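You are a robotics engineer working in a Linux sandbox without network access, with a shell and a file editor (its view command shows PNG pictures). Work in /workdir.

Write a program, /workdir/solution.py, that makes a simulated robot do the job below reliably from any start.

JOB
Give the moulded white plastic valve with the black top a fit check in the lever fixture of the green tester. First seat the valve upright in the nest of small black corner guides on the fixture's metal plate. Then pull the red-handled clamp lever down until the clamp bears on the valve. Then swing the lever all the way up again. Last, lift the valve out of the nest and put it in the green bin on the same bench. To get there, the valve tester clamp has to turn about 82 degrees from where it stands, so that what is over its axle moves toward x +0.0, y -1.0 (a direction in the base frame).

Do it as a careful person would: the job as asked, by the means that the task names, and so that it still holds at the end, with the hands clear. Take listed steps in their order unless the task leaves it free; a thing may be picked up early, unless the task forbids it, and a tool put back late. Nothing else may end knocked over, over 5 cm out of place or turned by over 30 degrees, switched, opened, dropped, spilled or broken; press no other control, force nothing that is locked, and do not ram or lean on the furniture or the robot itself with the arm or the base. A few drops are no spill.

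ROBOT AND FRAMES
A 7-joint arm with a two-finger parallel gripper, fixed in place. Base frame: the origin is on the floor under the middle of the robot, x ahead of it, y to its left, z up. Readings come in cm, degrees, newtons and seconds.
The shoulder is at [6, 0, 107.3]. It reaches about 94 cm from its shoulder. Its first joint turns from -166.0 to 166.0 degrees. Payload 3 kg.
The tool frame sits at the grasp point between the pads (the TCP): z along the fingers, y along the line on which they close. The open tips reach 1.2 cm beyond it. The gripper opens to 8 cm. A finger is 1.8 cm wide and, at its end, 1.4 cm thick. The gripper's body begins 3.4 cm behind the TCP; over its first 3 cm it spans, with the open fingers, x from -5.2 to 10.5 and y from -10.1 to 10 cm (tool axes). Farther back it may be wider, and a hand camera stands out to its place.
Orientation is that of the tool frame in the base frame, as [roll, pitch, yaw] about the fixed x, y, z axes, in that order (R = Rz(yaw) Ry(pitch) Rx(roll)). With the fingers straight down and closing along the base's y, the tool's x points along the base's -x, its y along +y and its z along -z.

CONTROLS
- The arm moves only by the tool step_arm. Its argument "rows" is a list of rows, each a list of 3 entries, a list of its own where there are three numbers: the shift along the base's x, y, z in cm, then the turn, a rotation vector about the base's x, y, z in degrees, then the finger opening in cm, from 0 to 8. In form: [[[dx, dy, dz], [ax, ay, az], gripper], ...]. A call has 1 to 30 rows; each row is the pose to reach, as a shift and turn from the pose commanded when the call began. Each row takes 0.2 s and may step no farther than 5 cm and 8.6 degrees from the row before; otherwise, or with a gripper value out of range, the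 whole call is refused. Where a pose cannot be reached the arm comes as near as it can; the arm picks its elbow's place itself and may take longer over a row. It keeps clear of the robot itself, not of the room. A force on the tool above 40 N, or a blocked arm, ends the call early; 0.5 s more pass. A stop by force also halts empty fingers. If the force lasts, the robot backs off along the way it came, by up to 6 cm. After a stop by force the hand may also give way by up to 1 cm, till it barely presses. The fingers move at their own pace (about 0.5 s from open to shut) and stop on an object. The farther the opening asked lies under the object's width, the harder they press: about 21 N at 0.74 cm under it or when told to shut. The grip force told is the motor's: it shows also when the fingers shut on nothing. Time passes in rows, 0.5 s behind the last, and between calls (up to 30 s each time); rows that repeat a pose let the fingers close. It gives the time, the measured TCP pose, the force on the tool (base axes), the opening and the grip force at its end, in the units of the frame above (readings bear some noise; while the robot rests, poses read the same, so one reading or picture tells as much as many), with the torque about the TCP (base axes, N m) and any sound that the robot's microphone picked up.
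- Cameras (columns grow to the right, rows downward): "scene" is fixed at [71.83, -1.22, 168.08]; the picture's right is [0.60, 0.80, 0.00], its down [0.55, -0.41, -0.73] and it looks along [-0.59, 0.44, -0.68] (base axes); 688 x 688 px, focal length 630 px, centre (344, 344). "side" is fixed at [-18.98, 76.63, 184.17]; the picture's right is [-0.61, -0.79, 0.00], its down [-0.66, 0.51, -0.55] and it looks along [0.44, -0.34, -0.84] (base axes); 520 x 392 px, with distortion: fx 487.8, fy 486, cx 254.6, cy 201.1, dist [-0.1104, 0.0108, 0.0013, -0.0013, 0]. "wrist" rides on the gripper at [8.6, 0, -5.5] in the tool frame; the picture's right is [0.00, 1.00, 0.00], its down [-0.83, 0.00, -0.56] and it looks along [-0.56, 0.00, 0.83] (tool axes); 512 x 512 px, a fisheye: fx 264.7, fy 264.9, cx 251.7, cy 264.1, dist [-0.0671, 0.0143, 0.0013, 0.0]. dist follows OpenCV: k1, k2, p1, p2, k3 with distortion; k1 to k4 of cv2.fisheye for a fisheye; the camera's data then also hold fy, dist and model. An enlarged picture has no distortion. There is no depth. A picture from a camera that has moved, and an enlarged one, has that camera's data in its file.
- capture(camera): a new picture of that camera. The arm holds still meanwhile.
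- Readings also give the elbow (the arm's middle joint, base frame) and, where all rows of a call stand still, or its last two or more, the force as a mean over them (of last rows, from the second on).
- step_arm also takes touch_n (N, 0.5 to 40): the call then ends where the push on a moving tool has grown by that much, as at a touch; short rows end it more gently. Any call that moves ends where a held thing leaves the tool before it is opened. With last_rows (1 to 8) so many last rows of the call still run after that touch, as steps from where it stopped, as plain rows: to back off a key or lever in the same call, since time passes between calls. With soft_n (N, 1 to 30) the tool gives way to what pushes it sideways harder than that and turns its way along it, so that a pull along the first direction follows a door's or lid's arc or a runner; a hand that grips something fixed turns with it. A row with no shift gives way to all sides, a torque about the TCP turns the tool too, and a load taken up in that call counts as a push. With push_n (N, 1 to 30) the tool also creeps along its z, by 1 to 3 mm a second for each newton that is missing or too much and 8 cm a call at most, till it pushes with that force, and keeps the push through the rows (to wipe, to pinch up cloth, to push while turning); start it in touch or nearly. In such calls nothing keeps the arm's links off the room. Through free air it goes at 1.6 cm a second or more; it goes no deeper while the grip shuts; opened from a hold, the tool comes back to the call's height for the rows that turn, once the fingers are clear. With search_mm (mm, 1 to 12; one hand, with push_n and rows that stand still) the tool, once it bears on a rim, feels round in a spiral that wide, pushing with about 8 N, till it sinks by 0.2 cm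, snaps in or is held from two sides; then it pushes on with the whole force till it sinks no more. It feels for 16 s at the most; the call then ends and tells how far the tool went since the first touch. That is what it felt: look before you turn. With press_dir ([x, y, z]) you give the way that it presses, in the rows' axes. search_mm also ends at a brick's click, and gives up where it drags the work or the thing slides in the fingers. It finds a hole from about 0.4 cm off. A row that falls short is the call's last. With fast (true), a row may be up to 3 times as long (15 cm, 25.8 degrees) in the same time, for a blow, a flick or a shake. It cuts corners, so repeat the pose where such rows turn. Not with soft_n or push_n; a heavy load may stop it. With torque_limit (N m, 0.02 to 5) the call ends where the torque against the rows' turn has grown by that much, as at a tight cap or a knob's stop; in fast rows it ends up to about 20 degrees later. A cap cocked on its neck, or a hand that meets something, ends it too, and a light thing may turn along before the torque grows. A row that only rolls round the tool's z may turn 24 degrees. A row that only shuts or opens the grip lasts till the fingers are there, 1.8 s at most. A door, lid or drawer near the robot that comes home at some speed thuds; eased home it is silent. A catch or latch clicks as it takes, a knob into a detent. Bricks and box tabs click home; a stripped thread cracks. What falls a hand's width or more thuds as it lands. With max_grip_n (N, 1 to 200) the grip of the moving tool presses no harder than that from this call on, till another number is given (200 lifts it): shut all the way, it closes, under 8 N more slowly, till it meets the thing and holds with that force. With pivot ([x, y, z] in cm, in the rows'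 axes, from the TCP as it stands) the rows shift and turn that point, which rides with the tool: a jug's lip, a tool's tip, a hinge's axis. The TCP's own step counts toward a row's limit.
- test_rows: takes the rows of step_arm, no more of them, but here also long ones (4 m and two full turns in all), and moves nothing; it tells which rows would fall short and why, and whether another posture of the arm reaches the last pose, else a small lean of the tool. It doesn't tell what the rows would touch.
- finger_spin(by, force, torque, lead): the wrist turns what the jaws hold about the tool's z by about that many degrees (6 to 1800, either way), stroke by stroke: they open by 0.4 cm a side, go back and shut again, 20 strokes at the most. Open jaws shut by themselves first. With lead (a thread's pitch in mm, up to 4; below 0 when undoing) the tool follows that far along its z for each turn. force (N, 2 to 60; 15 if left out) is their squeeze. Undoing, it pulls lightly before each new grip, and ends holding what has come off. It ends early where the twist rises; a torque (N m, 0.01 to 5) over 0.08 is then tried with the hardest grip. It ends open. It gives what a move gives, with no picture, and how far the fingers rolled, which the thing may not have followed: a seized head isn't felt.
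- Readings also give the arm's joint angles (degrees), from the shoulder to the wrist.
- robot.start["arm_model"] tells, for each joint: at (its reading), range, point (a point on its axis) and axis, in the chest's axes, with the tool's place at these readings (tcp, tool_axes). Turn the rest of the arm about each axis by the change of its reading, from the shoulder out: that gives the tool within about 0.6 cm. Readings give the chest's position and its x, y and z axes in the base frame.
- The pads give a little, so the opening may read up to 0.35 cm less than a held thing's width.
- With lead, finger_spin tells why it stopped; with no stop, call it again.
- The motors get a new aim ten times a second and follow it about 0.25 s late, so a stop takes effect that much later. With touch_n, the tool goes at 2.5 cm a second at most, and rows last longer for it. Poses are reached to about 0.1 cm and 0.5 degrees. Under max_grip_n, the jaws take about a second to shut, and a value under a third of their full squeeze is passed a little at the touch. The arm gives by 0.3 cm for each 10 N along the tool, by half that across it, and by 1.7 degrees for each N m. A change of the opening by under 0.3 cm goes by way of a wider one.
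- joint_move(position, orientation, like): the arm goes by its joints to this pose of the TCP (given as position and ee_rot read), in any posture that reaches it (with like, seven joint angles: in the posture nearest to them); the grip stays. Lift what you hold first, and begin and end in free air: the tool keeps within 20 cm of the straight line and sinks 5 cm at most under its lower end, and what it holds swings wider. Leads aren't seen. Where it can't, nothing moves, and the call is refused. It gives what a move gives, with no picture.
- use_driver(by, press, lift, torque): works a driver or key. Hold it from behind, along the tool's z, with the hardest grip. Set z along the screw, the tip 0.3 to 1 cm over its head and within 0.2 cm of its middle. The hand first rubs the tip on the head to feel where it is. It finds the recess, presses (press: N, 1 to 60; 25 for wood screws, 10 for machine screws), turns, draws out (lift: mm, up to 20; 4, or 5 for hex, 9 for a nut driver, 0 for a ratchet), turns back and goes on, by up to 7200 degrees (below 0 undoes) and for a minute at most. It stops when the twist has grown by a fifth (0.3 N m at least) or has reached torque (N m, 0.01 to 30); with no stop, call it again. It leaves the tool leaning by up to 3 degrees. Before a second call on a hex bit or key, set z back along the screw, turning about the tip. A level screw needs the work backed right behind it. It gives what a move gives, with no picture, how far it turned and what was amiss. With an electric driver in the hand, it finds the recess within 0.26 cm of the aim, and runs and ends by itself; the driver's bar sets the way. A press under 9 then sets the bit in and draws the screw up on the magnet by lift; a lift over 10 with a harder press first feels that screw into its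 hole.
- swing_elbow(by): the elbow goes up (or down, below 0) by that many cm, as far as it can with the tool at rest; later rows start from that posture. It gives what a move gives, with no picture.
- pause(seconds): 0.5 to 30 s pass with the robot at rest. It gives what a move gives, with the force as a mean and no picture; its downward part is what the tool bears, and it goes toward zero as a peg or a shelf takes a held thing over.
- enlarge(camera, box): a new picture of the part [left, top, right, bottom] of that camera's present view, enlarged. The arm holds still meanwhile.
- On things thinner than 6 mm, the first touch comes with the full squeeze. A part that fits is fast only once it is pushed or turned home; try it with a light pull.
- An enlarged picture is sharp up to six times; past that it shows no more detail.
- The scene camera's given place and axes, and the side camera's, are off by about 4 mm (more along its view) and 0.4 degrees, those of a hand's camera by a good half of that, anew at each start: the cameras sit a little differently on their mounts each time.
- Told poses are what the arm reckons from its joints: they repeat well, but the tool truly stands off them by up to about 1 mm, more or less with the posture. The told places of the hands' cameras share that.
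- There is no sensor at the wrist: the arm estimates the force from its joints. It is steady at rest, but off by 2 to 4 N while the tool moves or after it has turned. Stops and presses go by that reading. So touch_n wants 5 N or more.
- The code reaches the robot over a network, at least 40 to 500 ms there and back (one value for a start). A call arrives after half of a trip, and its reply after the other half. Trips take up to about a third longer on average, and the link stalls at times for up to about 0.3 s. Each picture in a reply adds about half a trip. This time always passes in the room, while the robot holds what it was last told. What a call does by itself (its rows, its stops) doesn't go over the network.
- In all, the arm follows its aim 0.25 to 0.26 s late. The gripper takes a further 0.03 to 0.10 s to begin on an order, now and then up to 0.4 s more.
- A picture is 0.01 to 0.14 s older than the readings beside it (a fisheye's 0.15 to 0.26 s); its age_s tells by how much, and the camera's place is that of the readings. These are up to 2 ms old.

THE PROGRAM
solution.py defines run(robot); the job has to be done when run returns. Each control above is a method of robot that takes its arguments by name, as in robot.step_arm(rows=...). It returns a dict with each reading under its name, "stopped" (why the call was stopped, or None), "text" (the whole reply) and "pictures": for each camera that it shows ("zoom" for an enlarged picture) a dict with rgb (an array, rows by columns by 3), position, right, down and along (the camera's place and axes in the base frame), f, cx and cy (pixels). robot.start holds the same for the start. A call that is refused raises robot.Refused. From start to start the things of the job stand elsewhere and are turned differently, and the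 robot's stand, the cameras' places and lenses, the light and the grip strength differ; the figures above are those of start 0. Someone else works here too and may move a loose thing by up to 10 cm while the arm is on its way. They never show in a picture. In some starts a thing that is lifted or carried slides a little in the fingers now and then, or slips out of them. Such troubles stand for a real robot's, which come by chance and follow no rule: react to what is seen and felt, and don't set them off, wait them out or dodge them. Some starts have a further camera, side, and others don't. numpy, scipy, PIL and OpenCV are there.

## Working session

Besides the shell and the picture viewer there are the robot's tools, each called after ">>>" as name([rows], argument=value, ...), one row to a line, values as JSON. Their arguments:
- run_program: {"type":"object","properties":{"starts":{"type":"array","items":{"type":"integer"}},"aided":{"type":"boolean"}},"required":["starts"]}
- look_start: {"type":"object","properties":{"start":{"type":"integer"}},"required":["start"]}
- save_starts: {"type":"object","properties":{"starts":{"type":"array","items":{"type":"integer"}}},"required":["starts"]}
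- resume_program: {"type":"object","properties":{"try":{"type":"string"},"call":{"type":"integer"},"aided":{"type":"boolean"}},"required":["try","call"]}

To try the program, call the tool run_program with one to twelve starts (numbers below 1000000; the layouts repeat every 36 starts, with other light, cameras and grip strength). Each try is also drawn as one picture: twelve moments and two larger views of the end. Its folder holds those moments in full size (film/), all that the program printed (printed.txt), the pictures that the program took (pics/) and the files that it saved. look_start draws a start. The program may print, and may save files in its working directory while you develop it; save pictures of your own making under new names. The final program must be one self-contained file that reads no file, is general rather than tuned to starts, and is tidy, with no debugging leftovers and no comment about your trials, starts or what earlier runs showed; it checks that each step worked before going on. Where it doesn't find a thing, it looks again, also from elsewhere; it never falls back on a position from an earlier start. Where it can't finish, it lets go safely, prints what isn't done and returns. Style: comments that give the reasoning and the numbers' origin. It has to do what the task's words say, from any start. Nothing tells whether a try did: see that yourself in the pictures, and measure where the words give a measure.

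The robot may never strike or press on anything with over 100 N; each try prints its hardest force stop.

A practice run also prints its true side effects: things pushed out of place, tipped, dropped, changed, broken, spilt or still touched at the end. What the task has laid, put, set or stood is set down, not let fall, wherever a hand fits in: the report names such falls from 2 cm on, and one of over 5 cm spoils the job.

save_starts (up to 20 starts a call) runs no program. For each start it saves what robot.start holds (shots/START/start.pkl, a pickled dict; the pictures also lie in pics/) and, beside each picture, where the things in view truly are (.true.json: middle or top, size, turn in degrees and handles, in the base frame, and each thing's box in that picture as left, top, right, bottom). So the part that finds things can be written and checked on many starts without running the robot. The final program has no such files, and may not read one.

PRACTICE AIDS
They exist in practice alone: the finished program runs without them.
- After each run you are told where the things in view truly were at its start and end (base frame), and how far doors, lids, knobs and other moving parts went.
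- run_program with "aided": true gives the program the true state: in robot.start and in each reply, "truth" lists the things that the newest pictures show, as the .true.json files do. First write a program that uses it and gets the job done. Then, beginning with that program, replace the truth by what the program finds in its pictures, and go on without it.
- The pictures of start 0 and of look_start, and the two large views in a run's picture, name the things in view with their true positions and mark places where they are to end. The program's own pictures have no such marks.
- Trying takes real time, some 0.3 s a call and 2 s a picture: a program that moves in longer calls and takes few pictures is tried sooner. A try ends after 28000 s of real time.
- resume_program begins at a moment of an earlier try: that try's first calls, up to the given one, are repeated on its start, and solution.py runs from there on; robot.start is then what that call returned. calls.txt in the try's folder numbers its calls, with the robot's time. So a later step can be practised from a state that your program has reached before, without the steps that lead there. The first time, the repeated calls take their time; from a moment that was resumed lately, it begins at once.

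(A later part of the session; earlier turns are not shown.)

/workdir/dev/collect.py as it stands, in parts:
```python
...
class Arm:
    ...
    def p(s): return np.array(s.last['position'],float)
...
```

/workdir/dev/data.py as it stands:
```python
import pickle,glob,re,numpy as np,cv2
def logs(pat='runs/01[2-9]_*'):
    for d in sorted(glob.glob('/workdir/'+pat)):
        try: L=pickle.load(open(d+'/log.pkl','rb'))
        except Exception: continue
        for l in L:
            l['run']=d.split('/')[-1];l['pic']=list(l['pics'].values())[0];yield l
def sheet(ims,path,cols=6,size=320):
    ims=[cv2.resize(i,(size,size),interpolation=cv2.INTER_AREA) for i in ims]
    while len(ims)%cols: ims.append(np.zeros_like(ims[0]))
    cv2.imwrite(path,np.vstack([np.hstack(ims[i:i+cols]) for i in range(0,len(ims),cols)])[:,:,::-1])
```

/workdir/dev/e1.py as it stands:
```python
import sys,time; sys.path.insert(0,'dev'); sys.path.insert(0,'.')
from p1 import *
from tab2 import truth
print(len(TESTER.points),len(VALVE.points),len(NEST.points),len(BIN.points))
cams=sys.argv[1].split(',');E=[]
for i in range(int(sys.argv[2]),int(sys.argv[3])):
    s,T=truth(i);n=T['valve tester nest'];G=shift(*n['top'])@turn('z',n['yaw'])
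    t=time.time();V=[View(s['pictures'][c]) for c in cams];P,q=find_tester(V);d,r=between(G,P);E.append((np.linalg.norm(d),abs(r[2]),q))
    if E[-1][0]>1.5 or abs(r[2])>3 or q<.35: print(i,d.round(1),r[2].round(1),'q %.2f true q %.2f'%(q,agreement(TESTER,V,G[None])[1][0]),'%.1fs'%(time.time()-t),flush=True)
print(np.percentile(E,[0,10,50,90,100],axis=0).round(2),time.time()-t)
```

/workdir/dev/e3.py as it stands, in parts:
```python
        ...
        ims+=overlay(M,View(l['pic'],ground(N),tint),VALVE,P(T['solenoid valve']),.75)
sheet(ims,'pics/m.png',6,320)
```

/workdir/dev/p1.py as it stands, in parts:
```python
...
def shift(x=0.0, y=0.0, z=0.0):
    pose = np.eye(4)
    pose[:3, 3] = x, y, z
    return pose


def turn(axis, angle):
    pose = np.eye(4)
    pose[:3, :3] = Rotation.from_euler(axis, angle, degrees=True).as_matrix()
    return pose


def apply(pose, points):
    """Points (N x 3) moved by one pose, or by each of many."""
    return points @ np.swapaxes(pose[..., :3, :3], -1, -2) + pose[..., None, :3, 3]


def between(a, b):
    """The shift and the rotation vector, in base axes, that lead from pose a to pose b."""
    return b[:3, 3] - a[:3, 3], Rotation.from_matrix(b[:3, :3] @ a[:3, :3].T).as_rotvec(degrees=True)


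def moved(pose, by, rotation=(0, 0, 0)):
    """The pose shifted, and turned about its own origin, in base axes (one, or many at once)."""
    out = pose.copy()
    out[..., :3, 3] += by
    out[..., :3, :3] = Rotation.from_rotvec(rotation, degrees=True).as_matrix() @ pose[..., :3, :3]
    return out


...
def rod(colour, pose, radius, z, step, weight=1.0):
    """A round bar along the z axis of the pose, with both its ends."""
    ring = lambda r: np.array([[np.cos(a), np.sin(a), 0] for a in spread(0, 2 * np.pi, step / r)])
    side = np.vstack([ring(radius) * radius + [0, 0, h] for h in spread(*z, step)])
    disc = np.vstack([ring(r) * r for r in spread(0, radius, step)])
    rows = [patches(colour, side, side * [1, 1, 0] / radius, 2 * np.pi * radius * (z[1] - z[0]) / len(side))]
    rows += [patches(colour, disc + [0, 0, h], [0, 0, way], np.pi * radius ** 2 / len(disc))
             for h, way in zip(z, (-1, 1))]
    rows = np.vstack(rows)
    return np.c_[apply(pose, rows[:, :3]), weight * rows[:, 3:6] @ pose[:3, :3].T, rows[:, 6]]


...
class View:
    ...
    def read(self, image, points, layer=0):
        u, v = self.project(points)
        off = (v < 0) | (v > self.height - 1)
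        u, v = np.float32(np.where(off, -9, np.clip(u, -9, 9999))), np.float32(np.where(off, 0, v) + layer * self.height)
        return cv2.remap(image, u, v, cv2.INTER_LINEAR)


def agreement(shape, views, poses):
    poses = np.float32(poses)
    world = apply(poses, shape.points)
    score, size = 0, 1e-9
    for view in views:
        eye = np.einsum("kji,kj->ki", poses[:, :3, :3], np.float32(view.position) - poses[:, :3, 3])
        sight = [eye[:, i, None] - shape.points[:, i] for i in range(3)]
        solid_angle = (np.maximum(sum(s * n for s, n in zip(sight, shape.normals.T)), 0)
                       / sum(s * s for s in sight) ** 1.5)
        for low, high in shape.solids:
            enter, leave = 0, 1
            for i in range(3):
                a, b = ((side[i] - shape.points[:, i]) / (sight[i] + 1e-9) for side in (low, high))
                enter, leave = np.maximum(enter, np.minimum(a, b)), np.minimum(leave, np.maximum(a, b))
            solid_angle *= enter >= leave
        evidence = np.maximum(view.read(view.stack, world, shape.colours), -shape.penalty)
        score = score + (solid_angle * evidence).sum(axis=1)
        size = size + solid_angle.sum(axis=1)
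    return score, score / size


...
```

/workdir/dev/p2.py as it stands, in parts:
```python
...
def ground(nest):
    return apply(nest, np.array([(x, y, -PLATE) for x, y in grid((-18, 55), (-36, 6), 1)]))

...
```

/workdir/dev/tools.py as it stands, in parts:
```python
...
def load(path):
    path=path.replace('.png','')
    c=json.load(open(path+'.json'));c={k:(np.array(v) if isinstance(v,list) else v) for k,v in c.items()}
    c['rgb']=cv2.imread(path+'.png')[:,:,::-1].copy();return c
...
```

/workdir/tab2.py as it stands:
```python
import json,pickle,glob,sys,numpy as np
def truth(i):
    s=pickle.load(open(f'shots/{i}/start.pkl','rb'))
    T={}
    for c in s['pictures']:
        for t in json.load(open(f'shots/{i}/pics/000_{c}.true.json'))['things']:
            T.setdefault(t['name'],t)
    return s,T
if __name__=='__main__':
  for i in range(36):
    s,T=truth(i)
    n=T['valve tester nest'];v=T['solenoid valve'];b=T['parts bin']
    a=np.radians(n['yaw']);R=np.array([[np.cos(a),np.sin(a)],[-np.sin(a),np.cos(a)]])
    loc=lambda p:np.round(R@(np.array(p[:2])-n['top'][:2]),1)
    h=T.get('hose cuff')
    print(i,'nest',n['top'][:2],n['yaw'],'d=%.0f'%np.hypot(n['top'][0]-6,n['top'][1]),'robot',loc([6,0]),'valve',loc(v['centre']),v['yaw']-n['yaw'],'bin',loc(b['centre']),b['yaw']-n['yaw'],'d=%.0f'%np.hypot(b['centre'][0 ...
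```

```bash
cd /workdir && python tab2.py 2>&1 | sed 's/  */ /g' | cut -c1-170; python dev/e1.py scene,wrist 0 12
```

```text
0 nest [20.0, 68.0] 0.0 d=69 robot [-14. -68.] valve [ -0.4 -32.7] -67.0 bin [ 24.5 -21.9] -47.0 d=60 cuff [-16.9 -25. ]
1 nest [20.0, 63.0] 0.0 d=65 robot [-14. -63.] valve [ 4. -33.3] 29.0 bin [ 48.7 -19.1] -123.0 d=77 cuff None
2 nest [58.7, 37.5] -45.0 d=65 robot [-10.7 -63.8] valve [ 0.8 -22.4] -81.0 bin [ 13.7 -26.3] 195.0 d=45 cuff None
3 nest [15.0, 63.0] 0.0 d=64 robot [ -9. -63.] valve [ -7.6 -33.4] 97.0 bin [ 41.9 -20.3] -75.0 d=66 cuff None
4 nest [62.2, 26.9] -45.0 d=62 robot [-20.7 -58.8] valve [-16.1 -25. ] -84.0 bin [ 8. -25.8] -49.0 d=44 cuff None
5 nest [73.0, 20.0] -90.0 d=70 robot [ 20. -67.] valve [ 3. -33.7] 209.0 bin [ 28.4 -23. ] 175.0 d=45 cuff None
6 nest [20.0, 63.0] 0.0 d=65 robot [-14. -63.] valve [ 8.9 -26.2] -102.0 bin [ 37. -23.2] 26.0 d=65 cuff [ -5. -25.]
7 nest [15.0, 63.0] 0.0 d=64 robot [ -9. -63.] valve [ -3.8 -19.9] -31.0 bin [ 32.4 -19.1] -9.0 d=60 cuff [-14. -30.6]
8 nest [25.0, 63.0] 0.0 d=66 robot [-19. -63.] valve [ 7.8 -32.4] -148.0 bin [ 31.4 -21.9] 43.0 d=65 cuff [ -8.8 -25. ]
9 nest [63.0, -20.0] -90.0 d=60 robot [-20. -57.] valve [-10.8 -21.2] 209.0 bin [ 34.6 -30.2] 267.0 d=61 cuff None
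10 nest [20.0, 68.0] 0.0 d=69 robot [-14. -68.] valve [ -4.3 -28. ] -112.0 bin [ 36.9 -23.3] -170.0 d=68 cuff [-17.1 -25. ]
11 nest [20.0, 68.0] 0.0 d=69 robot [-14. -68.] valve [ 8.7 -35.1] 174.0 bin [ 33. -25.8] -72.0 d=63 cuff [ -5.2 -25. ]
12 nest [15.0, 63.0] 0.0 d=64 robot [ -9. -63.] valve [ 7.2 -30.7] -160.0 bin [ 42.8 -21.3] 120.0 d=66 cuff [ -5.3 -25. ]
13 nest [15.0, 63.0] 0.0 d=64 robot [ -9. -63.] valve [-14.5 -30.6] 87.0 bin [ 17.4 -24.9] -12.0 d=46 cuff [ -8.7 -25. ]
14 nest [20.0, 63.0] 0.0 d=65 robot [-14. -63.] valve [ -2.7 -33.9] 15.0 bin [ 36.3 -19.4] 57.0 d=67 cuff None
15 nest [20.0, 63.0] 0.0 d=65 robot [-14. -63.] valve [ 2.3 -29.3] -82.0 bin [ 21.3 -22.7] -173.0 d=54 cuff None
16 nest [25.0, 63.0] 0.0 d=66 robot [-19. -63.] valve [ -6.1 -30. ] 178.0 bin [ 18.5 -24.2] -164.0 d=54 cuff None
17 nest [20.0, 63.0] 0.0 d=65 robot [-14. -63.] valve [ 2.1 -33.7] -20.0 bin [ 19.8 -17.9] 3.0 d=56 cuff None
18 nest [20.0, 63.0] 0.0 d=65 robot [-14. -63.] valve [-10.3 -24.1] -122.0 bin [ 17.7 -26.3] 164.0 d=48 cuff None
19 nest [20.0, 63.0] 0.0 d=65 robot [-14. -63.] valve [ -2. -33.8] -19.0 bin [ 40.1 -19.9] -40.0 d=69 cuff [-14. -29.3]
20 nest [20.0, 63.0] 0.0 d=65 robot [-14. -63.] valve [ 0.6 -27.3] -16.0 bin [ 22.4 -21.8] -85.0 d=55 cuff None
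21 nest [25.0, 63.0] 0.0 d=66 robot [-19. -63.] valve [-17.4 -33.6] 117.0 bin [ 18.8 -24.6] 110.0 d=54 cuff [-18.2 -25. ]
22 nest [25.0, 63.0] 0.0 d=66 robot [-19. -63.] valve [ 8.2 -26.8] -155.0 bin [ 26.5 -20.1] -169.0 d=63 cuff None
23 nest [44.6, 58.7] -45.0 d=70 robot [ 14.2 -68.8] valve [-14.7 -32.8] 158.0 bin [ 7.7 -24.8] 13.0 d=44 cuff None
24 nest [20.0, 68.0] 0.0 d=69 robot [-14. -68.] valve [ 8. -24.6] 37.0 bin [ 34.8 -27.2] 55.0 d=64 cuff None
25 nest [15.0, 63.0] 0.0 d=64 robot [ -9. -63.] valve [-11.6 -25. ] -164.0 bin [ 20.6 -22.9] -150.0 d=50 cuff [-14. -31.2]
26 nest [20.0, 63.0] 0.0 d=65 robot [-14. -63.] valve [ -5.4 -32.9] -129.0 bin [ 48.9 -17.1] 150.0 d=78 cuff None
27 nest [65.8, 30.4] -45.0 d=67 robot [-20.8 -63.8] valve [ 2.5 -31.2] 119.0 bin [ 42.4 -24.3] 185.0 d=75 cuff None
28 nest [58.7, 30.4] -45.0 d=61 robot [-15.8 -58.8] valve [ -9.1 -21.5] 40.0 bin [ 11.1 -28.8] -7.0 d=40 cuff None
29 nest [20.0, 68.0] 0.0 d=69 robot [-14. -68.] valve [ 8.2 -19.8] -162.0 bin [ 41.3 -23.1] 156.0 d=71 cuff None
30 nest [63.0, -20.0] -90.0 d=60 robot [-20. -57.] valve [-16.1 -23.7] -36.0 bin [ 33.3 -21.3] 15.0 d=64 cuff None
31 nest [20.0, 68.0] 0.0 d=69 robot [-14. -68.] valve [-16. -20.7] -25.0 bin [ 47.3 -16. ] 150.0 d=80 cuff None
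32 nest [20.0, 63.0] 0.0 d=65 robot [-14. -63.] valve [ -7. -31.8] 165.0 bin [ 17.5 -24.9] 4.0 d=49 cuff None
33 nest [58.7, 23.3] -45.0 d=58 robot [-20.8 -53.7] valve [ -1.7 -23.8] -74.0 bin [ 31.7 -28.4] -95.0 d=58 cuff None
34 nest [15.0, 63.0] 0.0 d=64 robot [ -9. -63.] valve [ 0.3 -21.8] 56.0 bin [ 39.8 -16.9] 172.0 d=67 cuff None
35 nest [15.0, 63.0] 0.0 d=64 robot [ -9. -63.] valve [ -4.2 -33.4] 161.0 bin [ 36.5 -27.6] 111.0 d=58 cuff None
300 699 1204 1440
1 [-0.3  0.2  0. ] -3.6 q 0.68 true q 0.64 1.3s
4 [-0.2 -0.1  0. ] -3.3 q 0.74 true q 0.69 1.3s
[[0.13 0.02 0.47]
 [0.18 0.21 0.52]
 [0.28 1.39 0.71]
 [0.58 3.28 0.84]
 [0.72 3.57 0.87]] 1.3411946296691895
```

View /workdir/runs/014_start0/pics/010_wrist.png

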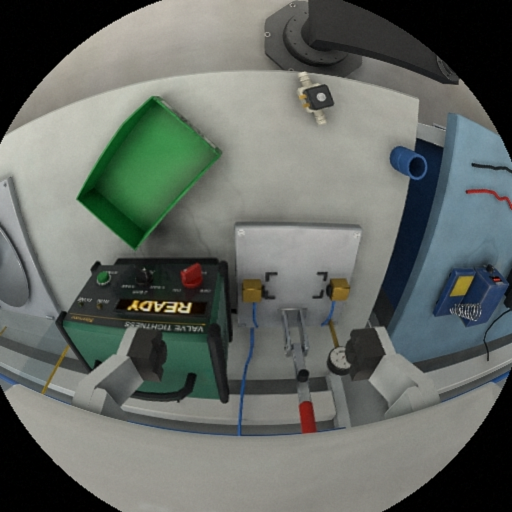

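View /workdir/runs/014_start0/pics/024_zoom.png

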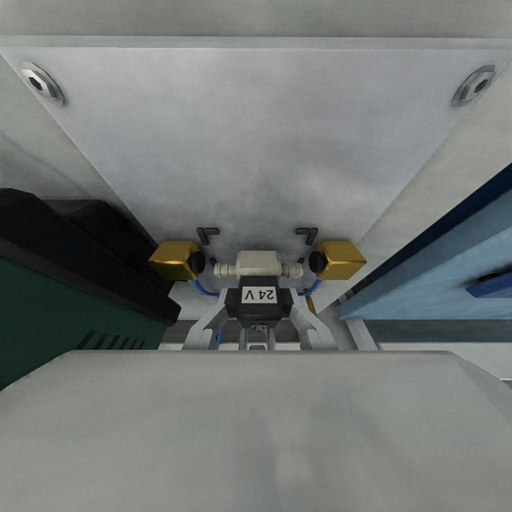

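```bash
cd /workdir && python - <<'E'
import pickle,numpy as np,collections
from tab2 import truth
tw=[];names=collections.Counter();now=set();binseen=0;P=[]
for i in range(100):
    s,T=truth(i);p=s['position'];P.append(p+s['ee_rot'])
    rad=np.degrees(np.arctan2(p[1],p[0]-6))-90
    tw.append(-90-rad);names.update(T.keys());now.add(T['valve tester clamp']['now'])
    import json
    binseen+=any(t['name']=='parts bin' for t in json.load(open(f'shots/{i}/pics/000_scene.true.json'))['things'])
P=np.array(P);P[:,3:]=abs(P[:,3:])
print(np.percentile(tw,[0,10,50,90,100]),names,now,binseen);print(P.min(0),P.max(0))
E
grep -h -E "^(grip|arc|rest|open|pre|at) " runs/007_start0/printed.txt | cut -c1-130; cat runs/014_start79/printed.txt
```

```text
[-126.17183379 -113.63615419  -67.33361027    4.28866982   73.47197794] Counter({'solenoid valve': 100, 'valve tester nest': 100, 'valve tester clamp': 100, 'parts bin': 100, 'hose cuff': 34, 'valve tester power switch': 31, 'valve tester air dial': 20, 'valve tester start button': 15, 'valve tester left sealing cup': 9, 'cable offcut': 7, 'water strainer': 5, 'solder station heat knob': 3, 'solder station': 3, 'valve tester right sealing cup': 3}) {85.0} 100
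[-20.16 -36.24 123.72 179.8    0.   179.8 ] [ 52.75  55.06 136.52 180.     0.2  180.  ]
grip 22.1 [-6.11, 45.62, 89.83] F [1.  0.3 0.6] w 0.0 16.5 None ([-25.7, 8.3, 6.3], [19.6, 35.3, 88.3], -67.0, 0)
open 32.5 [-5.9, 60.4, 95.24] F [-1.  -0.4 -0.5] w 5.19 0.1 None ([-24.8, -26.4, 3.8], [19.6, 35.3, 88.3], -67.0, 0)
grip 43.7 [-4.68, 31.96, 99.64] F [ 0.2  1.4 -0.7] w 0.0 16.2 None ([-22.5, 5.1, 14.0], [19.6, 35.3, 88.3], -67.0, 0)
open 55.6 [-4.53, 52.04, 101.16] F [-0.6  0.5 -1.8] w 5.16 0.0 None ([-14.5, -24.5, 14.8], [19.6, 35.3, 88.3], -67.0, 0)
grip 68.2 [-4.74, 30.31, 99.59] F [-1.5 -1.6 -1.3] w 0.0 16.7 None ([-12.3, 20.8, 12.7], [19.6, 35.3, 88.3], -67.0, 0)
open 80.1 [-4.61, 50.53, 101.13] F [1.6 0.3 0.3] w 5.24 0.1 None ([-26.2, -6.6, 15.9], [19.6, 35.3, 88.3], -67.0, 0)
grip 91.9 [-4.97, 27.8, 104.51] F [ 0.   0.7 -1.2] w 0.0 16.9 None ([1.5, 26.5, 14.8], [19.6, 35.3, 88.3], -67.0, 0)
open 103.5 [-4.55, 52.36, 109.21] F [1.9 1.  2.2] w 5.19 0.0 None ([-21.5, -14.3, 25.4], [19.6, 35.3, 88.3], -67.0, 0)
pre 110.7 [-4.52, 48.41, 129.44] F [ 1.1 -0.4  0.3] w 4.99 0.1 None ([-19.4, -20.3, 40.7], [19.6, 35.3, 88.3], -67.0, 0)
at 112.4 [-4.56, 50.86, 127.56] F [-1.5  0.8  1. ] w 4.99 0.0 None ([-20.0, -22.3, 38.4], [19.6, 35.3, 88.3], -67.0, 0)
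grip 113.7 [-4.53, 50.82, 127.55] F [1.3 1.  2.2] w 0.0 16.8 None ([-20.0, -22.3, 38.3], [19.6, 35.3, 88.3], -67.0, 0)
arc 8 116.7 [-4.56, 37.29, 119.61] F [-1.   1.9  4.3] w 0.0 16.5 None ([-20.3, -11.1, 32.1], [19.6, 35.3, 88.3], -67.0, 0)
arc touch 118.1 [-4.55, 37.3, 119.52] F [-0.6 -0.6 -2. ] w 0.0 16.4 None ([-20.3, -11.0, 32.0], [19.6, 35.3, 88.3], -67.0, 0)
rest 119.5 [-4.55, 37.3, 119.52] F [-0.4 -1.  -1.6] w 0.0 17.3 None ([-20.4, -11.0, 32.0], [19.6, 35.3, 88.3], -67.0, 0)
arc 81 121.4 [-4.55, 38.1, 125.46] F [-0.1 -1.4 -4.5] w 0.0 16.2 None ([-19.5, -12.2, 38.0], [19.6, 35.3, 88.3], -67.0, 0)
arc touch 125.4 [-4.53, 40.63, 125.66] F [-0.2 -0.3  1.7] w 0.0 16.8 None ([-19.5, -13.9, 37.9], [19.6, 35.3, 88.3], -67.0, 0)
rest 126.7 [-4.52, 40.63, 125.65] F [-0.8 -0.2  1.4] w 0.0 16.4 None ([-19.5, -14.0, 37.8], [19.6, 35.3, 88.3], -67.0, 0)
open 128.1 [-4.52, 40.63, 125.65] F [-0.5 -1.   2.9] w 5.03 0.0 None ([-19.5, -14.0, 37.8], [19.6, 35.3, 88.3], -67.0, 0)
grip 136.7 [-2.91, 32.77, 107.43] F [-1.3  0.4  1.3] w 0.0 16.6 None ([-19.1, 2.9, 22.5], [19.6, 35.3, 88.3], -67.0, 0)
open 147.8 [-3.48, 38.12, 105.97] F [-0.8 -0.9 -1.4] w 5.19 0.0 None ([-16.7, -13.7, 19.7], [19.6, 35.3, 88.3], -67.0, 0)
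blocked
OK 2.4 [ 80. -26.  67.  95.  26. 101. 102.] None
OK 5.0 [112. -38.  61.  80.  18. 124. 102.] None
OK 13.8 [-140.  -61.    2.  110.   -0.  140. -193.] None
OK 20.5 [ 56. -70.   0. 110.   0. 140.  56.] None
OK 22.5 [ 58. -30.   1. 105.   0. 105.  29.] None
held 37.5 [ 0.4 -0.1  1.5] 0 3.2
STOP stopped in row 8: the force on the tool changed by [15.0, 63.01, 91.77]
STOP stopped in row 8: the held thing left the tool; th [15.07, 43.33, 97.41]
held 50.2 [-9.5 -0.   9.8] 0 0.0
solenoid valve [11.2, 43.1, 88.3] [15.1, 55.0, 90.3] 0
parts bin [47.4, 43.9, 88.0] [47.4, 43.9, 88.0] 0
hose cuff [1.0, 32.4, 87.7] [1.0, 32.4, 87.7] 0
```

View /workdir/shots/31/pics/000_scene.png

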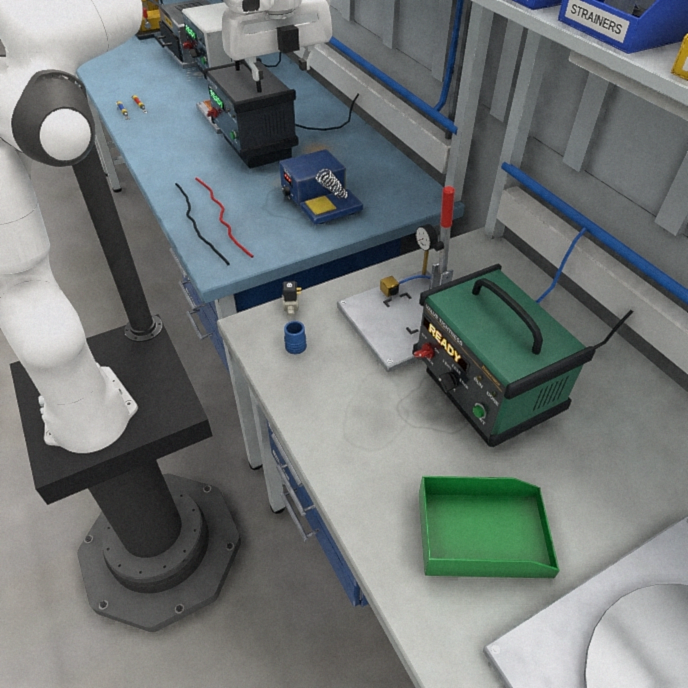

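```bash
cd /workdir && python - <<'E'
import sys; sys.path.insert(0,'dev')
from p2 import *
from tab2 import truth
from data import sheet
ims=[]
for i in range(100):
    s,T=truth(i);n=T['valve tester nest'];N=shift(*n['top'])@turn('z',n['yaw'])
    for k in('cable offcut','water strainer'):
        if k in T and i<50: print(i,k,(np.linalg.inv(N)@np.r_[T[k]['centre'],1])[:3].round(0))
    if i<36:
        v=View(s['pictures']['scene'])
        X,Y=np.meshgrid(np.arange(-30,70,.3125),np.arange(18,-44.5,-.3125))
        P=apply(N,np.stack([X,Y,0*X-2],-1))
        im=v.read(s['pictures']['scene']['rgb'],P).copy();cv2.putText(im,str(i),(3,15),0,.5,(255,0,0),2);ims.append(im)
cv2.imwrite('pics/m.png',np.vstack([np.hstack(ims[i:i+5]) for i in range(0,35,5)])[:,:,::-1])
E
```

```text
3 water strainer [13. 19. 62.]
10 cable offcut [-56. -22.  -2.]
15 water strainer [13. 19. 62.]
17 cable offcut [-56. -22.  -2.]
18 water strainer [13. 19. 62.]
21 cable offcut [-56. -22.  -2.]
25 cable offcut [-56. -29.  -2.]
```

View /workdir/pics/m.png

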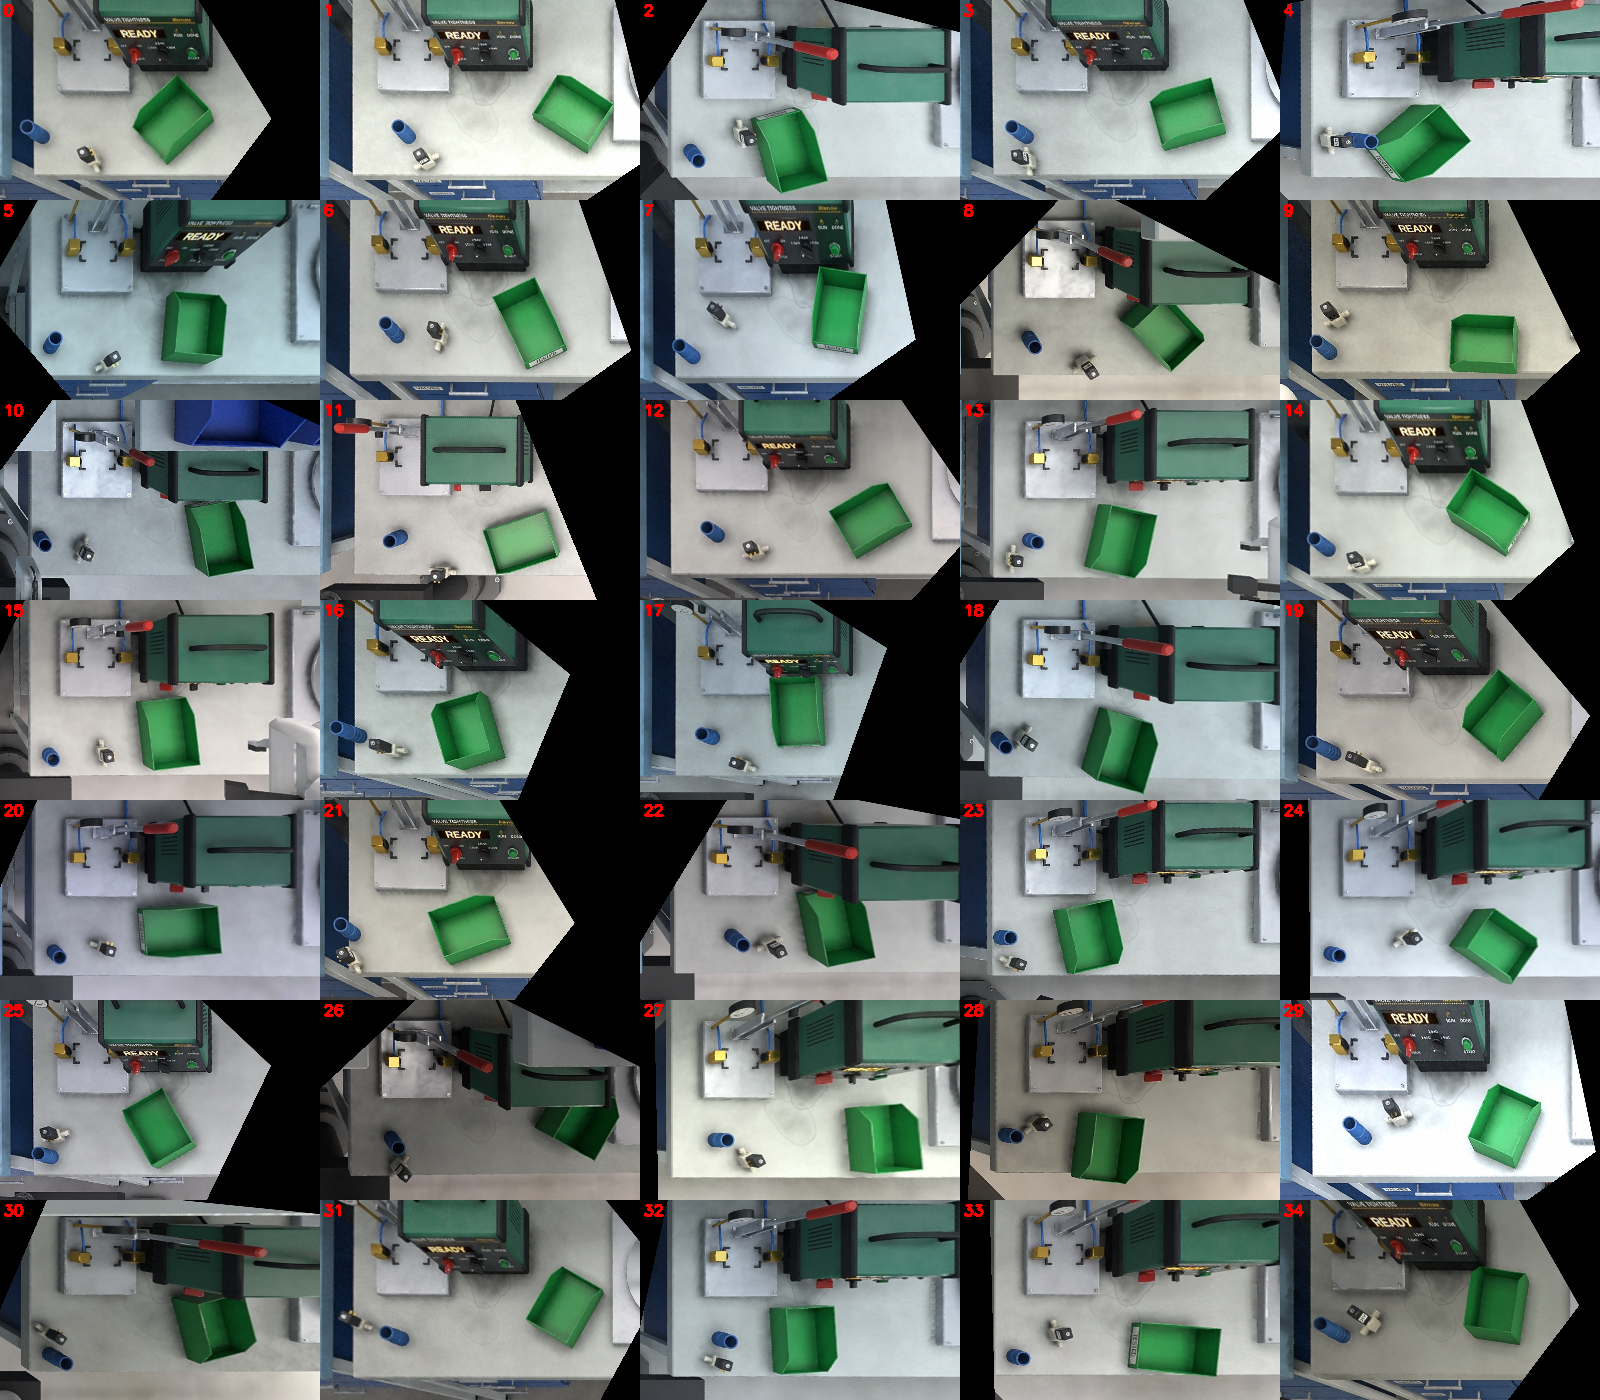

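```bash
cd /workdir && cat > dev/a_see.py <<'E'
"""Fit check of a solenoid valve in the lever fixture of the green tester.

The program finds things by fitting small coloured models of them to its pictures, keeps a height map of the
bench to plan grasps and routes on, and looks at the outcome of every step before it goes on to the next.

Lengths are cm, angles degrees and forces N. Sizes of things were measured in pictures of them. The "nest frame"
has its origin in the middle of the nest on the plate's top, x toward the tester, y toward the lever's post.
"""
import itertools

import cv2
import numpy as np
from numpy.linalg import inv, norm
from scipy.spatial.transform import Rotation


class Trouble(Exception):
    """The job cannot go on; the text says why."""


# ---------------------------------------------------------------- poses (4 x 4 matrices)
def shift(x=0.0, y=0.0, z=0.0):
    pose = np.eye(4)
    pose[:3, 3] = x, y, z
    return pose


def turn(axes, angles):
    pose = np.eye(4)
    pose[:3, :3] = Rotation.from_euler(axes, angles, degrees=True).as_matrix()
    return pose


def apply(pose, points):
    """Points (N x 3) moved by one pose, or by each of many."""
    return points @ np.swapaxes(pose[..., :3, :3], -1, -2) + pose[..., None, :3, 3]


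def between(a, b):
    """The shift and the rotation vector, in base axes, that lead from pose a to pose b."""
    return b[:3, 3] - a[:3, 3], Rotation.from_matrix(b[:3, :3] @ a[:3, :3].T).as_rotvec(degrees=True)


def near(a, b, distance, angle):
    by, rotation = between(a, b)
    return norm(by) <= distance and norm(rotation) <= angle


def moved(pose, by, rotation=(0, 0, 0)):
    """The pose shifted, and turned about its own origin, in base axes (one, or many at once)."""
    out = pose.copy()
    out[..., :3, 3] += by
    out[..., :3, :3] = Rotation.from_rotvec(rotation, degrees=True).as_matrix() @ pose[..., :3, :3]
    return out


def raised(pose, height):
    return moved(pose, np.multiply.outer(height, (0, 0, 1)))


def wrap(angle, low=-180):
    return (angle - low) % 360 + low


def grid(xs, ys, step):
    return list(itertools.product(np.arange(xs[0], xs[1] + 0.01, step), np.arange(ys[0], ys[1] + 0.01, step)))


def inside(points, box):
    """A box is a (low, high) pair for each axis."""
    low, high = np.transpose(box)
    return np.all((points >= low) & (points <= high), axis=-1)


# ---------------------------------------------------------------- what things look like
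# Colours are boxes of logarithmic tones relative to the grey bench, so that exposure and colour cast drop out.
COLOURS = {
    # name:   brightness    yellowness     greenness      softness of the box's edge in the two hues
    "red":   ((-3.0, 1.0), (0.05, 2.00), (-3.0, -0.55), 0.15),
    "brass": ((-2.0, 1.0), (0.40, 2.00), (-0.45, 0.15), 0.15),
    "teal":  ((-1.6, 0.5), (-0.2, 0.04), (0.18, 0.90), 0.04),
    "green": ((-3.5, 1.0), (0.03, 0.70), (0.13, 3.00), 0.03),
    "blue":  ((-3.0, 0.2), (-2.0, -0.28), (0.10, 0.90), 0.15),
    "black": ((-4.0, -0.55), (-0.2, 0.16), (-0.15, 0.32), 0.06),
    "cream": ((-0.9, 1.0), (0.03, 0.22), (-0.12, 0.13), 0.025),
}
GREY = (4.2, 6), (-0.3, 0.3), (-0.2, 0.15), (0, 255)  # what may be bare bench: the raw tones and the top channel


def patches(colour, points, normals, area):
    """Rows of a surface model: a point, its normal times the area it stands for, and its colour's number."""
    normals = np.broadcast_to(normals, points.shape) * area
    return np.c_[points, normals, np.full(len(points), list(COLOURS).index(colour))]


def spread(low, high, step):
    count = max(1, round((high - low) / step))
    return low + (np.arange(count) + 0.5) * (high - low) / count


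def block(colour, x, y, z, step, weight=1.0):
    spans, faces = [sorted(x), sorted(y), sorted(z)], []
    for axis, side in itertools.product(range(3), range(2)):
        ticks = [[s[side]] if i == axis else spread(*s, step) for i, s in enumerate(spans)]
        points = np.array(list(itertools.product(*ticks)))
        area = np.prod([s[1] - s[0] for i, s in enumerate(spans) if i != axis])
        faces.append(patches(colour, points, np.eye(3)[axis] * (2 * side - 1), weight * area / len(points)))
    return np.vstack(faces)


def rod(colour, pose, radius, z, step):
    """A round bar along the z axis of the pose, with both its ends."""
    def ring(r):
        return np.array([[r * np.cos(a), r * np.sin(a), 0] for a in spread(0, 2 * np.pi, step / r)])

    side = np.vstack([ring(radius) + [0, 0, h] for h in spread(*z, step)])
    disc = np.vstack([ring(r) for r in spread(0, radius, step)])
    rows = [patches(colour, side, side * [1, 1, 0] / radius, 2 * np.pi * radius * (z[1] - z[0]) / len(side))]
    rows += [patches(colour, disc + [0, 0, h], [0, 0, way], np.pi * radius ** 2 / len(disc))
             for h, way in zip(z, (-1, 1))]
    rows = np.vstack(rows)
    return np.c_[apply(pose, rows[:, :3]), rows[:, 3:6] @ pose[:3, :3].T, rows[:, 6]]


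class Shape:
    """Coloured surface points. `solids` hide what lies behind them, `blank` boxes are left out (labels, screws),
    and `penalty` is the most that a point of the wrong colour may count against a pose."""

    def __init__(self, parts, solids=(), blank=(), penalty=1.0):
        rows = np.vstack(parts).astype(np.float32)
        for box in blank:
            rows = rows[~inside(rows[:, :3], box)]
        self.points, self.normals, self.colours = rows[:, :3], rows[:, 3:6], rows[:, 6]
        self.penalty = penalty
        # A shade smaller than their faces, so that a solid does not hide its own front.
        self.solids = [np.float32(np.transpose(box) + [[0.03], [-0.03]]) for box in solids]


BENCH_Z = 85.0  # the bench's top over the floor
PLATE = 2.0     # the fixture's plate over the bench

# The valve, about its centre: x along the two hose barbs, z up through the black coil.
FOOT = 3.3
BODY = (-1.93, 1.93), (-1.63, 1.63), (-FOOT, -0.7)
COIL = (-1.55, 1.55), (-1.45, 1.45), (-0.65, 2.8)
BARBS = (-4.2, 4.2), (-0.5, 0.5), (-2.4, -1.4)
VALVE = Shape([block("cream", *BODY, 0.45), block("black", *COIL, 0.45)]
              + [rod("cream", shift(z=-1.9) @ turn("y", 90 * side), 0.7, (1.93, 4.2), 0.4) for side in (-1, 1)]
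              + [block("brass", (0.4 * side, 0.8 * side), (1.5, 2.35), (1.05, 1.15), 0.4) for side in (-1, 1)],
              solids=[BODY, COIL],
              blank=[((-1.2, 1.2), (-2, -1), (0.45, 1.7)), ((-0.55, 0.55), (-0.55, 0.55), (2.5, 3)),
                     ((-1.55, 1.55), (-1.45, 1.45), (-0.8, -0.6))])
# Its ways to rest: upright, on its front or back, or on a barb's tip and the coil's edge.
RESTS = [np.eye(4), turn("x", 90), turn("x", -90), turn("y", 120), turn("y", -120)]

# The fixture, in the nest frame. The lever's angle counts up from the level.
PIVOT = shift(0, 7.5, 8.8)
LEVER_UP = 85.0


def lever(angle):
    """The lever's frame; its handle points along -y."""
    return PIVOT @ turn("x", -angle)


BLOCKS = [((6.5, 9.9), (-1.6, 1.6), (0, 3.3)), ((-9.9, -6.5), (-1.6, 1.6), (0, 3.3))]
GUIDES = [(np.multiply(x, sx), np.multiply(y, sy), (0, 0.4)) for sx in (-1, 1) for sy in (-1, 1)
          for x, y in (((5.0, 5.7), (1.1, 3.2)), ((3.6, 5.0), (2.5, 3.2)))]
HANDLE = Shape([rod("red", turn("x", 90), 1.08, (12.0, 20.3), 0.6)])
# From afar: the red handle, the brass blocks and the tester's lid. Any of them may be hidden, hence no penalty.
TESTER = Shape([rod("red", lever(LEVER_UP) @ turn("x", 90), 1.08, (12.0, 20.3), 1.4)]
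               + [block("brass", *box, 1.2) for box in BLOCKS]
               + [block("teal", (13.3, 35.7), (-6.5, 10.3), (17.9, 18), 2.5, weight=0.2)], penalty=0)
NEST = Shape([block("black", *box, 0.2) for box in GUIDES] + [block("brass", *box, 0.5, weight=0.3) for box in BLOCKS],
             solids=BLOCKS, blank=[((-6, 6), (-4, 4), (-1, 0.01))])

# The other loose things, about the middle of their feet: a blue hose cuff, and the bin.
CUFF = Shape([rod("blue", np.eye(4), 2.2, (0, 5.5), 0.7)])


def bin_shape():
    """A green box of 14 x 20 x 6 whose rim slopes down to 2.7 at its labelled -y end."""
    box = block("green", (-7, 7), (-10, 10), (0, 6), 0.8)
    rim = np.interp(box[:, 1], (-10, -5), (2.7, 6))
    top = box[:, 5] > 0
    sloping = top & (rim < 6)
    box[top, 2] = rim[top]
    box[sloping, 4] = -box[sloping, 5] * (6 - 2.7) / 5
    return Shape([box[box[:, 2] <= rim]], blank=[((-6, 6), (-11, -9.9), (0.3, 2.4))])


BIN = bin_shape()


# ---------------------------------------------------------------- finding things in pictures
class View:
    """A picture turned into evidence, from -1 to 1, for each colour. Brightness and colour cast are taken from
    the grey pixels, by preference at the `ground` points; a close view may be given the `tint` of a wide one."""

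    def __init__(self, picture, ground=None, tint=None):
        self.lens = picture
        self.position = np.array(picture["position"], float)
        self.axes = np.array([picture[k] for k in ("right", "down", "along")], float)
        rgb = cv2.GaussianBlur(picture["rgb"].astype(np.float32), (0, 0), 1.0)
        self.height, self.width = rgb.shape[:2]
        red, green, blue = cv2.split(np.log(rgb + 8))  # the 8 keeps the grain of dark pixels down
        tones = np.dstack([(red + green + blue) / 3, 0.4 * red + 0.6 * green - blue, green - red, rgb.max(axis=2)])

        sample = tones[::4, ::4].reshape(-1, 4)
        if ground is not None:
            on_ground = self.read(tones, ground[None])[0]
            sample = on_ground if inside(on_ground, GREY).sum() > 30 else sample
        sample = sample[inside(sample, GREY)] if inside(sample, GREY).any() else sample
        unclipped = sample[sample[:, 3] <= max(240, np.percentile(sample[:, 3], 5))]
        self.tint = np.median(unclipped[:, 1:3], axis=0) if tint is None else tint
        tones = tones[..., :3] - np.r_[np.median(sample[:, 0]), self.tint].astype(np.float32)

        lit = np.ones(red.shape, np.float32)
        if picture.get("model") == "fisheye":  # its corners are black and tell nothing
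            v, u = np.indices(red.shape)
            lit[np.hypot(u - picture["cx"], v - picture["cy"]) > picture["f"]] = 0
        self.evidence = {}
        for name, (*box, soft) in COLOURS.items():
            low, high = np.float32(np.transpose(box))
            depth = np.minimum(tones - low, high - tones) / np.float32([0.2, soft, soft])
            self.evidence[name] = np.clip(depth.min(axis=2), -1, 1) * lit
        self.evidence["cream"] *= np.clip((252 - rgb.max(axis=2)) / 10, 0, 1)  # a burnt-out pixel has no hue
        self.stack = np.vstack(list(self.evidence.values()))

    def project(self, points):
        lens, kind = self.lens, points.dtype
        x, y, z = np.moveaxis((points - self.position.astype(kind)) @ self.axes.T.astype(kind), -1, 0)
        k = lens.get("dist")
        if lens.get("model") == "fisheye":
            r = np.hypot(x, y) + 1e-6
            t = np.arctan2(r, z)
            scale = t * (1 + t * t * (k[0] + t * t * (k[1] + t * t * k[2]))) / r
        else:
            z = np.maximum(z, 1e-3)
            scale = 1 / z
            if k is not None:  # the polynomial is held still outside the picture, where it would fold back
                r2 = np.minimum((x * x + y * y) / (z * z), 1.5)
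                scale = scale * (1 + r2 * (k[0] + r2 * k[1]))
        return lens["cx"] + lens["f"] * scale * x - 0.5, lens["cy"] + lens.get("fy", lens["f"]) * scale * y - 0.5

    def read(self, image, points, layer=0):
        """The image's values where the points fall, 0 off the picture; `layer` picks from a stack of images."""
        u, v = self.project(points)
        off = (v < 0) | (v > self.height - 1)
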